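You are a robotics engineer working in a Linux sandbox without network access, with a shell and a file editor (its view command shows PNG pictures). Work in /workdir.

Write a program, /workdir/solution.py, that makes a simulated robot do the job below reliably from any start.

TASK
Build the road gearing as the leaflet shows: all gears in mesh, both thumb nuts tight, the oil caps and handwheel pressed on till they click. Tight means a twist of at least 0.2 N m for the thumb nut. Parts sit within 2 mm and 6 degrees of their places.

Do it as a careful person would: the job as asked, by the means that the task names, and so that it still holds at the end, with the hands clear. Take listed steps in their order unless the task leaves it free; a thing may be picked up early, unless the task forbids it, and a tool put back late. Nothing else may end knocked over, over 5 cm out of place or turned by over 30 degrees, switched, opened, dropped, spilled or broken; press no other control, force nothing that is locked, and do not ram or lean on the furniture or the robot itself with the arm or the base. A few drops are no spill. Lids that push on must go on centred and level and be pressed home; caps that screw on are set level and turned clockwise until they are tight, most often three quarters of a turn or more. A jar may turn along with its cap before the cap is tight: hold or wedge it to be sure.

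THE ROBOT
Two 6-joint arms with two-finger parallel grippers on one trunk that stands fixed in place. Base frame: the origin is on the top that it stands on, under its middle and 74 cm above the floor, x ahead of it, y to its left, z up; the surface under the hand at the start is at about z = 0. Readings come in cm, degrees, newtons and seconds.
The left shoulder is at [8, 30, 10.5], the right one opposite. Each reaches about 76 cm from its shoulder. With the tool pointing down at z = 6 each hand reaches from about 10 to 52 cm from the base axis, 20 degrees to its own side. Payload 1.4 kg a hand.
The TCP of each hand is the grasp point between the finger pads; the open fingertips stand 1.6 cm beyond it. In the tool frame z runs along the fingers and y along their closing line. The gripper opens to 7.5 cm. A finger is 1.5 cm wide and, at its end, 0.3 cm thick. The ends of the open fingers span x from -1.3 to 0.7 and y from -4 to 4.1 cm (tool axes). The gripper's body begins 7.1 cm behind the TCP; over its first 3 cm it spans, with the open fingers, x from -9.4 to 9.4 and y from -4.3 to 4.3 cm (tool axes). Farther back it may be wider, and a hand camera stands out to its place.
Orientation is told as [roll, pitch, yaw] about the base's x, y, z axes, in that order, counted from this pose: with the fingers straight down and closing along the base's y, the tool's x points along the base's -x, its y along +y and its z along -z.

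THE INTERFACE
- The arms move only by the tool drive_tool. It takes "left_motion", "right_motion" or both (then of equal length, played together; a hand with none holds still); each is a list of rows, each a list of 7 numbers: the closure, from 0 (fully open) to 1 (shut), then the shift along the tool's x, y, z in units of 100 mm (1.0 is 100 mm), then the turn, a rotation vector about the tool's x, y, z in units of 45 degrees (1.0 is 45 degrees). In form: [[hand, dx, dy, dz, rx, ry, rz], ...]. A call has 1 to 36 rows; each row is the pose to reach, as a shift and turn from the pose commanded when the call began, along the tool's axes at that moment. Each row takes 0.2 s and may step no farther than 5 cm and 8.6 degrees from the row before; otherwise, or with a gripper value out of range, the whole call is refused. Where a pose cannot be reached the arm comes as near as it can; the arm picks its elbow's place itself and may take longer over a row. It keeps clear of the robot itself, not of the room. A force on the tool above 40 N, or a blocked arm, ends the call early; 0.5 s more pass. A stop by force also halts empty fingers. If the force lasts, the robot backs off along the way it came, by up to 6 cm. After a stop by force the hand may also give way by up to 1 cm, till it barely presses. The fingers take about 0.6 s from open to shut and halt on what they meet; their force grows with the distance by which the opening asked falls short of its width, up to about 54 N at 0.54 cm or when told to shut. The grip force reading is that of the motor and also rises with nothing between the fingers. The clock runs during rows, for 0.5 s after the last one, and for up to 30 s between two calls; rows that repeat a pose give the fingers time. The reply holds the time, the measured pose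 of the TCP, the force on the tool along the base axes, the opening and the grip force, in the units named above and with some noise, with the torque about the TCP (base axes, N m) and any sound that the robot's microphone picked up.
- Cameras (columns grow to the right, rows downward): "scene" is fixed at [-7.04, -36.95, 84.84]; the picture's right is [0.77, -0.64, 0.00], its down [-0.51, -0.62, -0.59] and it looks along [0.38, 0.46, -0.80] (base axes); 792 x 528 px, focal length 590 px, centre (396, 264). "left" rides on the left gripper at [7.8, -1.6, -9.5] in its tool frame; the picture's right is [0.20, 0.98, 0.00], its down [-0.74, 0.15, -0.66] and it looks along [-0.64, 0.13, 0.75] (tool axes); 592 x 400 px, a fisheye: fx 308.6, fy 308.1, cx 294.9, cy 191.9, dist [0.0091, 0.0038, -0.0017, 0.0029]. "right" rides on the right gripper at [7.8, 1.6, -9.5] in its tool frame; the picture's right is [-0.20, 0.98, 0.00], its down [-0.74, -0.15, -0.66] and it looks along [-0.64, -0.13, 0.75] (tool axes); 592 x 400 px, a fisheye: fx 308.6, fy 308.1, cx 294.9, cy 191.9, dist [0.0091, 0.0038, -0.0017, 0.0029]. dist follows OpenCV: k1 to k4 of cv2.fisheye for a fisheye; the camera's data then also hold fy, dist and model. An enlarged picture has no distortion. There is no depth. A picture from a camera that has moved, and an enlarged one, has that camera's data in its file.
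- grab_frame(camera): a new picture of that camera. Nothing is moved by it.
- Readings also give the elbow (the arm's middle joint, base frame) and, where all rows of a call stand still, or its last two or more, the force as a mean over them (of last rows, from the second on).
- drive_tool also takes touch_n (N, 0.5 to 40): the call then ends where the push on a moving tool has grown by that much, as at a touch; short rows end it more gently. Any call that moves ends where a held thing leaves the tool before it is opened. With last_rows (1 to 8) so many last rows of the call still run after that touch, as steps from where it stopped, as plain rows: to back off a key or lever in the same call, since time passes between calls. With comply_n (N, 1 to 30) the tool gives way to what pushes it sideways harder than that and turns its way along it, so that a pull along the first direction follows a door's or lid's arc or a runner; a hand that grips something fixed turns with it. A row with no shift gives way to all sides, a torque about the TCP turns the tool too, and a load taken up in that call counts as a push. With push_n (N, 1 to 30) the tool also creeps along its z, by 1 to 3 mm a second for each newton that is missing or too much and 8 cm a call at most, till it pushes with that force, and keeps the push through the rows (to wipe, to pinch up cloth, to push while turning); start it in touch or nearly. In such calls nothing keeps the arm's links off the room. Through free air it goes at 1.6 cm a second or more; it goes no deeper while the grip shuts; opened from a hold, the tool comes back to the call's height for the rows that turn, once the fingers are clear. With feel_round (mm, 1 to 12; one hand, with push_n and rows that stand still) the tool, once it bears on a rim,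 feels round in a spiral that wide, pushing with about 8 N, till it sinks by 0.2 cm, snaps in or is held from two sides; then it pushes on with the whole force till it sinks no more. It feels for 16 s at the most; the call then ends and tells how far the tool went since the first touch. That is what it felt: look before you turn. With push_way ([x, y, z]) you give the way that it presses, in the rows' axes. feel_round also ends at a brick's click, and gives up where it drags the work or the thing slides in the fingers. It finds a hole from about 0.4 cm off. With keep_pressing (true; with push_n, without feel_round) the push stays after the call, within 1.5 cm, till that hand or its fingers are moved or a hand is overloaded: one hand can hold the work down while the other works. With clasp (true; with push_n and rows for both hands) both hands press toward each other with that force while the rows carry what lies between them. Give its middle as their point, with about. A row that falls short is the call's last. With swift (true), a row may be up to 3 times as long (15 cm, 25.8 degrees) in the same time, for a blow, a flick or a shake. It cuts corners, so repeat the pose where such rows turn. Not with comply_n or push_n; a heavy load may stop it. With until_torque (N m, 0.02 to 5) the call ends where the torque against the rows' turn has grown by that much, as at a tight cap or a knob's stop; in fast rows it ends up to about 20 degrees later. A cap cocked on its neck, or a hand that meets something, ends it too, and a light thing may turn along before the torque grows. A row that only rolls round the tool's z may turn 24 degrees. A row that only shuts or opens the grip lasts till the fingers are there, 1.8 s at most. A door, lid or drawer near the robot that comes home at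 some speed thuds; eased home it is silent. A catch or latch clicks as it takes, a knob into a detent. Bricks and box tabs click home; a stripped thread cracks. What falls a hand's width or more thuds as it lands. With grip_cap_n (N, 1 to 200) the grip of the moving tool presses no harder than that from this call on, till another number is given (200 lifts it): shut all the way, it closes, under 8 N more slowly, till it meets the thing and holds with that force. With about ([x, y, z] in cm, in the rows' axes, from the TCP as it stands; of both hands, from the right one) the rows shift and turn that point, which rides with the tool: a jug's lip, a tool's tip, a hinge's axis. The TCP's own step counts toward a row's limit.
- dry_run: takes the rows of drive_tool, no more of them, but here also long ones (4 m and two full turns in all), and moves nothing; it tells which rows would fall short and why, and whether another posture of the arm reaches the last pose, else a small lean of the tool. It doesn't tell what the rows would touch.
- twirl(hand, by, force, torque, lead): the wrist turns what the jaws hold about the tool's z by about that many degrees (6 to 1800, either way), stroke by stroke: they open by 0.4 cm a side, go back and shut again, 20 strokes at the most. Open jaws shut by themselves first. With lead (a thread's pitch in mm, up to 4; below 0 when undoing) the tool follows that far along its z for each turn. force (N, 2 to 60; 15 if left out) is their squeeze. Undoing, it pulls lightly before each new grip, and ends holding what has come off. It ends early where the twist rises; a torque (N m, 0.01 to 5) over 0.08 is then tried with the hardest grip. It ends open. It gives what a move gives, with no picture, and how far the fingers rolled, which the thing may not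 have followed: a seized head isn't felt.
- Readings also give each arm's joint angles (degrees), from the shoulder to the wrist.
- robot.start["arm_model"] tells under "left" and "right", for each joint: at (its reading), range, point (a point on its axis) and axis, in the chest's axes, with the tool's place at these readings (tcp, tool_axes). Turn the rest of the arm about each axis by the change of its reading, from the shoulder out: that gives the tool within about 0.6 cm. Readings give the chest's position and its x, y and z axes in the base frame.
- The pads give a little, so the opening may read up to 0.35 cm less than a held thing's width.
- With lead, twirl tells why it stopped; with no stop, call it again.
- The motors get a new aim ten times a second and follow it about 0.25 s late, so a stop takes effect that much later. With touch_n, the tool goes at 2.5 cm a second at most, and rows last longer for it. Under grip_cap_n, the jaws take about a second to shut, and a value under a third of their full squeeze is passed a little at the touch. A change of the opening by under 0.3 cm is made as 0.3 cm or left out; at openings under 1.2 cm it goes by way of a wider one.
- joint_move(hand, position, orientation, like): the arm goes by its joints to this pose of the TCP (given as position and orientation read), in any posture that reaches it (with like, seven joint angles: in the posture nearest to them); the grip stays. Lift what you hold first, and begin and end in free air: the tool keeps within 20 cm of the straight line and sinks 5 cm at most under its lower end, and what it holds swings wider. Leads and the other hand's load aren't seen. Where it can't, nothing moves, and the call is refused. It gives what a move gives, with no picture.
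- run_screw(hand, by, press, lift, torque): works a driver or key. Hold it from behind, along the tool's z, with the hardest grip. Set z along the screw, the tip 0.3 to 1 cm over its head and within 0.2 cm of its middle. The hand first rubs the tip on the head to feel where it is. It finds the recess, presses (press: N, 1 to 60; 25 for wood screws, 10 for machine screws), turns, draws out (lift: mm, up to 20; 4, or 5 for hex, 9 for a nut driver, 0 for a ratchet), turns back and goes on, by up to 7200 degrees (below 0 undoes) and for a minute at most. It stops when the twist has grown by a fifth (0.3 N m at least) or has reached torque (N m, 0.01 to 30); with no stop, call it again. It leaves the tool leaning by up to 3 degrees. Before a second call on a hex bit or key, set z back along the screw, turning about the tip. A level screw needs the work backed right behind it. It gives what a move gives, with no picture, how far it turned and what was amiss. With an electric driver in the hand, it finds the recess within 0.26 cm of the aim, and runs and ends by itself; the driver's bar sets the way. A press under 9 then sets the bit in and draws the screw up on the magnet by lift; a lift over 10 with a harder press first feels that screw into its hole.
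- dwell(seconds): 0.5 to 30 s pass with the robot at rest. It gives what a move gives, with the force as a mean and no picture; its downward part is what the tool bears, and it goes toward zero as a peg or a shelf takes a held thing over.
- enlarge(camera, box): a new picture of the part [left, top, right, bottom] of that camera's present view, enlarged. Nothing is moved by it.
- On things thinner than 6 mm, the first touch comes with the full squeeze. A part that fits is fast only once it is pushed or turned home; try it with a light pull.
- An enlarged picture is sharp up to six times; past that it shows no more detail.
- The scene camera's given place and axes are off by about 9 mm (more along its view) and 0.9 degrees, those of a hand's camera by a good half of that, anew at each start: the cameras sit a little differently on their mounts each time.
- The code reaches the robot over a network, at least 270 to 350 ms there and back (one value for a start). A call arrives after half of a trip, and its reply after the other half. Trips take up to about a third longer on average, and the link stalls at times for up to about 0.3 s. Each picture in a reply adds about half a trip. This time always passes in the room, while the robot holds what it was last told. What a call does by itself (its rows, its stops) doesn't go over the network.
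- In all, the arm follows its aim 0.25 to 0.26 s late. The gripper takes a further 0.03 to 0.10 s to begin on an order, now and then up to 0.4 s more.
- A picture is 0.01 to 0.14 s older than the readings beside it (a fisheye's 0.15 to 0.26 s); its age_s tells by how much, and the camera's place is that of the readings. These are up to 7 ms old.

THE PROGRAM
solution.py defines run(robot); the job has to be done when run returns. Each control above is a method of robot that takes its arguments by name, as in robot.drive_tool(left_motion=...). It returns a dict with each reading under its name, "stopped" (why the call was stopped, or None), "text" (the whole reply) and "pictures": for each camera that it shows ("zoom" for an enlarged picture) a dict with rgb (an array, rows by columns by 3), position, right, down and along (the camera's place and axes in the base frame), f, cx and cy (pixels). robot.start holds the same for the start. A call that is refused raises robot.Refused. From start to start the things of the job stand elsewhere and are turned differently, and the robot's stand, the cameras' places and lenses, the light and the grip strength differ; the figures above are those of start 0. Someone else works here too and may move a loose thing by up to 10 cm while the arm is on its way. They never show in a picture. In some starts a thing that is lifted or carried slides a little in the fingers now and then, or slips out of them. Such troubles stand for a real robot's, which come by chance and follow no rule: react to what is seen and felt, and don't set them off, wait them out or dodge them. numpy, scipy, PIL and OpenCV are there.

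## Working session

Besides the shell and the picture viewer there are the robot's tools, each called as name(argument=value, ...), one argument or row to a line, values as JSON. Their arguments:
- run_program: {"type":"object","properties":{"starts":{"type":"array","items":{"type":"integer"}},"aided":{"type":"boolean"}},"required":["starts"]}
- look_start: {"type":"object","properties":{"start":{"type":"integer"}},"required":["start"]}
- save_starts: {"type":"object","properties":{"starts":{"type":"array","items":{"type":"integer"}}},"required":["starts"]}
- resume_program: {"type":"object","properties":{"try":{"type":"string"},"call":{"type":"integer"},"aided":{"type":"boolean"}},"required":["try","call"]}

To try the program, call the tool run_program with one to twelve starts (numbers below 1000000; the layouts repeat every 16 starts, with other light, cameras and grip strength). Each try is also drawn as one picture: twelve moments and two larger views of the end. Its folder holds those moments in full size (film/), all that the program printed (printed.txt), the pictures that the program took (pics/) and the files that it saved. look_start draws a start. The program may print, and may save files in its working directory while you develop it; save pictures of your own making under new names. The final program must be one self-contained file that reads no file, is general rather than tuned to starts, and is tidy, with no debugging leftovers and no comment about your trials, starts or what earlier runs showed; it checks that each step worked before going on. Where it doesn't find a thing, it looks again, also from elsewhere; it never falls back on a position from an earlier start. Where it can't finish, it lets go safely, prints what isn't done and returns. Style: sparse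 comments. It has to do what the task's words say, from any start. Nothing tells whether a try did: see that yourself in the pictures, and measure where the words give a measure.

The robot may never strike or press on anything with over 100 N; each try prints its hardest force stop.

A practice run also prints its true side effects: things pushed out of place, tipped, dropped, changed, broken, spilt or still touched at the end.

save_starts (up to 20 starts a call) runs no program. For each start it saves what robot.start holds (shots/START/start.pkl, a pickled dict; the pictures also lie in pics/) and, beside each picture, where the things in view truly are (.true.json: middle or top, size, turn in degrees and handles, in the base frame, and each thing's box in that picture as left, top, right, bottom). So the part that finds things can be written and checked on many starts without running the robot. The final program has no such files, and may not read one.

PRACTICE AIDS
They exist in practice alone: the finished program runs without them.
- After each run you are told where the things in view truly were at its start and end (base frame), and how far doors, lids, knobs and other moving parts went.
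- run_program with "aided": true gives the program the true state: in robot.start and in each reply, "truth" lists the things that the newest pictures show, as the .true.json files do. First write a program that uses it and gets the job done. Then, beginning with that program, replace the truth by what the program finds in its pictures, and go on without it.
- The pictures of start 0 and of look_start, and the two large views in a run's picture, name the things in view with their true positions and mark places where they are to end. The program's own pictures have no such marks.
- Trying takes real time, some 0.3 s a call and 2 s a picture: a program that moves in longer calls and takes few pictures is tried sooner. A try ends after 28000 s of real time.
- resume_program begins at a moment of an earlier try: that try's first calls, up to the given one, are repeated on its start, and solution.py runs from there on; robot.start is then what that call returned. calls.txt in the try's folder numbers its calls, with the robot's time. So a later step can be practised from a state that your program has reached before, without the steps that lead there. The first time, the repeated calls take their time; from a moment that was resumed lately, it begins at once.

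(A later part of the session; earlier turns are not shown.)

```bash
cd /workdir && ls -la . src exp && wc -l src/*.py exp/*.py
```

```text
.:
total 136
drwxr-xr-x 10 agent agent  4096 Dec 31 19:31 .
drwxr-xr-x 22 root  root   4096 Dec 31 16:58 ..
drwxr-xr-x  2 agent agent  4096 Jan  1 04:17 __pycache__
-rw-r--r--  1 agent agent  1767 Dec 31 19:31 dev.py
-rw-r--r--  1 agent agent   160 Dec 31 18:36 dev0.py
drwxr-xr-x  2 agent agent  4096 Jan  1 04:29 exp
-rwxr-xr-x  1 agent agent   111 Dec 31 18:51 mk
drwxr-xr-x  2 agent agent  4096 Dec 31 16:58 pics
-rwxr-xr-x  1 agent agent   124 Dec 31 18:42 py
drwxr-xr-x 50 agent agent  4096 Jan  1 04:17 runs
drwxr-xr-x 18 agent agent  4096 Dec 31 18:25 shots
-rwxr-xr-x  1 agent agent   170 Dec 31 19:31 show
-rw-r--r--  1 agent agent 62945 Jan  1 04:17 solution.py
drwxr-xr-x  2 agent agent  4096 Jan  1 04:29 src
drwxr-xr-x  3 agent agent  4096 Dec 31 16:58 start0
-rw-r--r--  1 agent agent   729 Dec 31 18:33 tools.py
drwxr-xr-x  2 agent agent  4096 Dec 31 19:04 v

exp:
total 236
drwxr-xr-x  2 agent agent 4096 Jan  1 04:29 .
drwxr-xr-x 10 agent agent 4096 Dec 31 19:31 ..
-rw-r--r--  1 agent agent  195 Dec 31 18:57 a1.py
-rw-r--r--  1 agent agent  725 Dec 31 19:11 a10.py
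-rw-r--r--  1 agent agent  967 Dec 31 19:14 a11.py
-rw-r--r--  1 agent agent  501 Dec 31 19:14 a12.py
-rw-r--r--  1 agent agent 1417 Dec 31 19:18 a13.py
-rw-r--r--  1 agent agent 1951 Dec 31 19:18 a14.py
-rw-r--r--  1 agent agent  552 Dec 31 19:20 a15.py
-rw-r--r--  1 agent agent  374 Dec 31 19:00 a2.py
-rw-r--r--  1 agent agent 1178 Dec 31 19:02 a3.py
-rw-r--r--  1 agent agent  820 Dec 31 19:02 a4.py
-rw-r--r--  1 agent agent  808 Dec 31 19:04 a5.py
-rw-r--r--  1 agent agent 1426 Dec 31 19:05 a6.py
-rw-r--r--  1 agent agent  457 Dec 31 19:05 a7.py
-rw-r--r--  1 agent agent 1001 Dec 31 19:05 a8.py
-rw-r--r--  1 agent agent  497 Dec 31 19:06 a9.py
-rw-r--r--  1 agent agent  322 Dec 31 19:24 b1.py
-rw-r--r--  1 agent agent 1733 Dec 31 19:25 b2.py
-rw-r--r--  1 agent agent 3582 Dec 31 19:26 b3.py
-rw-r--r--  1 agent agent  306 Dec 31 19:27 b4.py
-rw-r--r--  1 agent agent  313 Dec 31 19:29 b5.py
-rw-r--r--  1 agent agent 3598 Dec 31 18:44 ba.py
-rw-r--r--  1 agent agent 1627 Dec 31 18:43 ba2.py
-rw-r--r--  1 agent agent 3613 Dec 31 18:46 ba3.py
-rw-r--r--  1 agent agent 1884 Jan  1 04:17 c1.py
-rw-r--r--  1 agent agent 2951 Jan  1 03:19 devlib.py
-rw-r--r--  1 agent agent  838 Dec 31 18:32 e1.py
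-rw-r--r--  1 agent agent 1266 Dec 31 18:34 e2.py
-rw-r--r--  1 agent agent 1394 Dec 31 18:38 e3.py
-rw-r--r--  1 agent agent 2886 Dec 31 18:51 e4.py
-rw-r--r--  1 agent agent 3649 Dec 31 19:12 e5.py
-rw-r--r--  1 agent agent 1509 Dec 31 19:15 e6.py
-rw-r--r--  1 agent agent 1978 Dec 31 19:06 ffit.py
-rw-r--r--  1 agent agent  796 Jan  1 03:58 k1.py
-rw-r--r--  1 agent agent 2587 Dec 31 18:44 kfit.py
-rw-r--r--  1 agent agent 2080 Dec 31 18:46 kfit2.py
-rw-r--r--  1 agent agent  674 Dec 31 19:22 lay.py
-rw-r--r--  1 agent agent 7138 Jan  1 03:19 m1.py
-rw-r--r--  1 agent agent 7929 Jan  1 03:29 m2.py
-rw-r--r--  1 agent agent 9193 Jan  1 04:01 m3.py
-rw-r--r--  1 agent agent 2360 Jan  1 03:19 mock.py
-rw-r--r--  1 agent agent 3152 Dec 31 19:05 prof.py
-rw-r--r--  1 agent agent  816 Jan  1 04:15 s1.py
-rw-r--r--  1 agent agent 1716 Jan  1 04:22 s2.py
-rw-r--r--  1 agent agent 1019 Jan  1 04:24 s3.py
-rw-r--r--  1 agent agent 1101 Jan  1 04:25 s4.py
-rw-r--r--  1 agent agent 2272 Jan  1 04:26 s5.py
-rw-r--r--  1 agent agent  767 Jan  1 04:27 s6.py
-rw-r--r--  1 agent agent 3133 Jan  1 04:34 s7.py
-rw-r--r--  1 agent agent 2066 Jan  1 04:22 scene_T.pkl
-rw-r--r--  1 agent agent 1191 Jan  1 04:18 scn.py
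-rw-r--r--  1 agent agent  297 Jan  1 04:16 t0.py
-rw-r--r--  1 agent agent  846 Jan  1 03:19 t1.py
-rw-r--r--  1 agent agent  848 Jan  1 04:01 t3.py

src:
total 128
drwxr-xr-x  2 agent agent  4096 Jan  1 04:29 .
drwxr-xr-x 10 agent agent  4096 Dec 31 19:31 ..
-rw-r--r--  1 agent agent  2935 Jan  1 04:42 10_math.py
-rw-r--r--  1 agent agent  1916 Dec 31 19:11 20_kin.py
-rw-r--r--  1 agent agent  4017 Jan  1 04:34 25_solid.py
-rw-r--r--  1 agent agent  9212 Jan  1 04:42 30_view.py
-rw-r--r--  1 agent agent  2306 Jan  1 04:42 40_bed.py
-rw-r--r--  1 agent agent 12187 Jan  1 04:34 45_parts.py
-rw-r--r--  1 agent agent 12561 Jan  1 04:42 50_arm.py
-rw-r--r--  1 agent agent  7630 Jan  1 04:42 55_plan.py
-rw-r--r--  1 agent agent  3761 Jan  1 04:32 57_chart.py
-rw-r--r--  1 agent agent 14281 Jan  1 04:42 58_bench.py
-rw-r--r--  1 agent agent 22187 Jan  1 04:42 60_hands.py
-rw-r--r--  1 agent agent  2138 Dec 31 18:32 base0.py
-rw-r--r--  1 agent agent  2567 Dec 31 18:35 cam.py
-rw-r--r--  1 agent agent  2937 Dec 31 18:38 kin0.py
   125 src/10_math.py
    43 src/20_kin.py
    96 src/25_solid.py
   204 src/30_view.py
    52 src/40_bed.py
   215 src/45_parts.py
   255 src/50_arm.py
   169 src/55_plan.py
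    66 src/57_chart.py
   246 src/58_bench.py
   444 src/60_hands.py
    48 src/base0.py
    62 src/cam.py
    56 src/kin0.py
     4 exp/a1.py
    11 exp/a10.py
    15 exp/a11.py
    10 exp/a12.py
    24 exp/a13.py
    34 exp/a14.py
    11 exp/a15.py
    10 exp/a2.py
    18 exp/a3.py
    20 exp/a4.py
    13 exp/a5.py
    23 exp/a6.py
    11 exp/a7.py
    19 exp/a8.py
    10 exp/a9.py
     6 exp/b1.py
    29 exp/b2.py
    57 exp/b3.py
     3 exp/b4.py
     5 exp/b5.py
    74 exp/ba.py
    32 exp/ba2.py
    62 exp/ba3.py
    24 exp/c1.py
    46 exp/devlib.py
    19 exp/e1.py
    23 exp/e2.py
    27 exp/e3.py
    46 exp/e4.py
    57 exp/e5.py
    26 exp/e6.py
    39 exp/ffit.py
    17 exp/k1.py
    48 exp/kfit.py
    36 exp/kfit2.py
    13 exp/lay.py
   107 exp/m1.py
   129 exp/m2.py
   152 exp/m3.py
    35 exp/mock.py
    55 exp/prof.py
    15 exp/s1.py
    27 exp/s2.py
    19 exp/s3.py
    15 exp/s4.py
    32 exp/s5.py
    11 exp/s6.py
    40 exp/s7.py
    18 exp/scn.py
     5 exp/t0.py
    14 exp/t1.py
    16 exp/t3.py
  3693 total
```

```bash
cd /workdir && cat src/10_math.py src/20_kin.py src/25_solid.py
```

```text
"""Builds the road gearing of the leaflet with two arms and their hand cameras.

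Lengths are in cm. The world frame lies on the table under the middle of the bed plate,
with y along the row of bushes toward the pinion end.
"""
import contextlib
import copy
import functools
import itertools
from dataclasses import dataclass

import cv2
import numpy as np
from scipy.ndimage import gaussian_filter1d
from scipy.spatial.transform import Rotation

cv2.setNumThreads(1)
EX, EY, EZ = np.eye(3)
DOWN = np.diag([-1.0, 1.0, -1.0])
DEG = np.pi / 180


class Trouble(Exception):
    """A step did not work."""


# ---------------------------------------------------------------- geometry

def norm(v):
    return np.linalg.norm(v, axis=-1)


def unit(v):
    v = np.asarray(v, float)
    return v / np.maximum(norm(v), 1e-12)[..., None]


def rot(v):
    v = np.asarray(v, float)
    if v.ndim == 1:
        return cv2.Rodrigues(v)[0]
    return Rotation.from_rotvec(v.reshape(-1, 3)).as_matrix().reshape(v.shape + (3,))


def spin(axis, angle):
    return rot(np.multiply.outer(angle, axis))


def rotvec(R):
    return Rotation.from_matrix(R).as_rotvec()


def pose(R=np.eye(3), p=(0, 0, 0)):
    R, p = np.asarray(R, float), np.asarray(p, float)
    T = np.zeros(np.broadcast_shapes(R.shape[:-2], p.shape[:-1]) + (4, 4))
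    T[..., :3, :3], T[..., :3, 3], T[..., 3, 3] = R, p, 1
    return T


def inv(T):
    R = np.swapaxes(T[..., :3, :3], -1, -2)
    return pose(R, -(R @ T[..., :3, 3:])[..., 0])


def apply(T, X):
    X = np.asarray(X, float)
    if X.ndim == 1:
        return T[..., :3, :3] @ X + T[..., :3, 3]
    return X @ np.swapaxes(T[..., :3, :3], -1, -2) + T[..., None, :3, 3]


def twist(d):
    d = np.asarray(d, float)
    return pose(rot(d[..., 3:]), d[..., :3])


def untwist(T):
    return np.concatenate([T[..., :3, 3], rotvec(T[..., :3, :3])], -1)


def shifted(T, v):
    return pose(p=v) @ T


def turned(T, about, axis, angle):
    return pose(p=about) @ pose(spin(axis, angle)) @ pose(p=-np.asarray(about, float)) @ T


def aligning(a, b):
    c = np.cross(a, b)
    s = norm(c)
    if s < 1e-9:
        return np.eye(3) if np.dot(a, b) > 0 else spin(unit(np.cross(a, [0.6, 0.8, 0.0])), np.pi)
    return rot(c / s * np.arctan2(s, np.dot(a, b)))


def angle_between(a, b):
    return np.arccos(np.clip(np.dot(unit(a), unit(b)), -1, 1))


def wrap(a, period=2 * np.pi):
    return (a + period / 2) % period - period / 2


def heading(v):
    return np.arctan2(v[..., 1], v[..., 0])


def ring(a):
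    return np.stack([np.cos(a), np.sin(a), np.zeros_like(a)], -1)


def around(n):
    return np.arange(n) * (2 * np.pi / n)


def grid(*axes):
    return np.stack(np.meshgrid(*axes, indexing='ij'), -1).reshape(-1, len(axes))


def tool_pose(p, yaw, pitch=0.0):
    """Fingers down, then pitched about their closing line (below 0: the camera goes lower)."""
    return pose(spin(EZ, yaw) @ spin(EY, pitch) @ DOWN, p)


# ---------------------------------------------------------------- kinematics

UPPER, FORE, BEND, WRIST, SHOULDER = 26.4, 25.224, 13.76 * DEG, 7.4, 2.0
TCP = np.array([4.4, 0.0, 16.63])


def joints_to_pose(q):
    """Tool pose in the frame of the arm's first joint."""
    q0, q1, q2, q3, q4, q5 = np.moveaxis(np.asarray(q, float), -1, 0)
    a, b = q1 + q2 - BEND, q1 + q2 + q3
    r = SHOULDER + UPPER * np.sin(q1) + FORE * np.sin(a) + WRIST * np.sin(b)
    z = UPPER * np.cos(q1) + FORE * np.cos(a) + WRIST * np.cos(b)
    R = spin(EZ, q0) @ spin(EY, b - np.pi) @ spin(EX, q4) @ spin(EZ, q5) @ DOWN
    return pose(R, np.stack([r * np.cos(q0), r * np.sin(q0), z], -1) + R @ TCP)


def pose_to_joints(T):
    W = T[..., :3, 3] - T[..., :3, :3] @ TCP
    q0 = heading(W)
    R = spin(EZ, -q0) @ T[..., :3, :3] @ DOWN
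    b = np.arctan2(R[..., 0, 2], R[..., 2, 2])
    q4 = -np.arcsin(np.clip(R[..., 1, 2], -1, 1))
    q5 = np.arctan2(R[..., 1, 0], R[..., 1, 1])
    r, z = norm(W[..., :2]) - SHOULDER + WRIST * np.sin(b), W[..., 2] + WRIST * np.cos(b)
    c = (r * r + z * z - UPPER ** 2 - FORE ** 2) / (2 * UPPER * FORE)
    e = np.arccos(np.where(np.abs(c) < 1, c, np.nan))
    q1 = np.arctan2(r, z) - np.arctan2(FORE * np.sin(e), UPPER + FORE * np.cos(e))
    return np.stack([q0, q1, e + BEND, b + np.pi - q1 - e - BEND, q4, q5], -1)


def limb_points(q):
    """Points along the upper arm, the forearm and the wrist."""
    q0, q1, q2, q3 = np.moveaxis(np.asarray(q, float), -1, 0)[:4]
    out, points = ring(q0), []
    p = SHOULDER * out
    for angle, length, marks in ((q1, UPPER, (0.6, 0.8, 1)), (q1 + q2 - BEND, FORE, (0.2, 0.4, 0.6, 0.8, 1)),
                                 (q1 + q2 + q3, WRIST, (0.5, 1))):
        link = length * (np.sin(angle)[..., None] * out + np.cos(angle)[..., None] * EZ)
        points += [p + m * link for m in marks]
        p = p + link
    return np.stack(points, -2)


# ---------------------------------------------------------------- solids

def slab(middle, half, corner=0.0):
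    """An upright box with rounded corners, as a row of a Solid."""
    return pose(p=middle), np.array([*half, corner], float)


def drum(radius, low, high, x=0.0, y=0.0):
    return slab([x, y, (low + high) / 2], [radius, radius, (high - low) / 2], radius)


class Solid:
    """A union of slabs."""

    def __init__(self, slabs):
        self.slabs = list(slabs)
        self.T = np.array([s[0] for s in self.slabs]).reshape(-1, 4, 4)
        self.size = np.array([s[1] for s in self.slabs]).reshape(-1, 4)

    def __add__(self, other):
        return Solid(self.slabs + other.slabs)

    def at(self, T):
        return Solid(zip(T @ self.T, self.size))

    def widened(self, by):
        return Solid(zip(self.T, np.maximum(self.size + by * np.array([1, 1, 0, 1]), 0)))

    def corners(self):
        for T, (x, y, z, r) in zip(self.T, self.size):
            n = ring(around(12) + 0.26)
            rim = np.sign(n) * [x - r, y - r, 0] + 1.03 * r * n
            yield apply(T, np.concatenate([rim - z * EZ, rim + z * EZ]))

    def distance(self, X, far=6.0):
        """Signed distance of the points X, up to far."""
        P = np.asarray(X, np.float32).reshape(-1, 3).T.copy()
        out = np.full(P.shape[1], far, np.float32)
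        reach = (np.abs(self.T[:, :3, :3]) @ self.size[:, :3, None])[..., 0] + far
        low, high = self.T[:, :3, 3] - reach, self.T[:, :3, 3] + reach
        for k in np.flatnonzero((low < P.max(1)).all(1) & (high > P.min(1)).all(1)):
            near = np.flatnonzero((P[2] < high[k, 2]) & (P[1] > low[k, 1]) & (P[1] < high[k, 1])
                                  & (P[0] > low[k, 0]) & (P[0] < high[k, 0]))
            T, (x, y, z, r) = self.T[k].astype(np.float32), self.size[k].astype(np.float32)
            a, b, c = np.abs(T[:3, :3].T @ (P[:, near] - T[:3, 3:]))
            out[near] = np.minimum(out[near], corner_distance(corner_distance(a - x + r, b - y + r) - r, c - z))
        return out.reshape(np.shape(X)[:-1])


def corner_distance(a, b):
    return np.sqrt(np.maximum(a, 0) ** 2 + np.maximum(b, 0) ** 2) + np.minimum(np.maximum(a, b), 0)


# ---------------------------------------------------------------- the hand, in the tool frame

FULL_GAP, TIP, FRONT = 7.5, 1.6, 0.63


def finger_back(z):
    return np.interp(z, [-5.4, -4.8, -3.7, -2, 0, TIP], [-9.6, -7.5, -5.6, -3.7, -1.9, -0.55])


def finger_thickness(z):
    return np.interp(z, [-4.8, -3.5, -1.18, 1.5], [2.25, 1.75, 0.772, 0.29])


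def in_fingers(X, gap, margin):
    x, y, z = X[..., 0], np.abs(X[..., 1]) - gap / 2, X[..., 2]
    return ((z < TIP + margin) & (x < FRONT + margin) & (x > finger_back(z) - margin)
            & ((y > -margin) | (z < -6.3)) & (y < finger_thickness(z) + margin))


def hand_hulls(gap):
    """Convex pieces that cover what the hand's camera sees of the hand."""
    for side in (-1, 1):
        for levels in ((TIP, -1.2), (-1.2, -3.7), (-3.7, -5.4, -6.6)):
            yield np.array([[x, side * (gap / 2 + t), z] for z in levels
                            for x in (FRONT, finger_back(z)) for t in (0, finger_thickness(z))])
    yield grid([-9.6, 1.0], np.linspace(-6.5, 6.5, 5), [-6.3, -9.0])


def hand_balls(gap):
    """Rows of x, y, z and radius that fill the fingers, the gripper's body and the camera."""
    balls = []
    for z in (1.45, 1.0, 0.5, 0.0, -0.6, -1.3, -2.1, -3.0, -4.0, -5.0, -6.0):
        r = finger_thickness(z) / 2
        a, b = finger_back(z + 0.7 * r) + r, FRONT - r
        xs = np.linspace(a, b, int((b - a) / max(0.45, 1.4 * r)) + 2)
        balls.append(grid(xs, [-gap / 2 - r, gap / 2 + r], [z], [r]))
    balls.append(grid(np.linspace(-8.4, -0.6, 5), np.linspace(-3.2, 3.2, 4), [-7.9], [1.4]))
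    balls.append(grid([-4.4], [0], [-11.5, -14, -17], [3.6]))
    balls.append(grid([1, 3, 5], [0], [-11.5], [1.6]))
    balls.append(grid([8.3], [-1.3, 1.3], [-10.2], [2.0]))
    return np.concatenate(balls)
```

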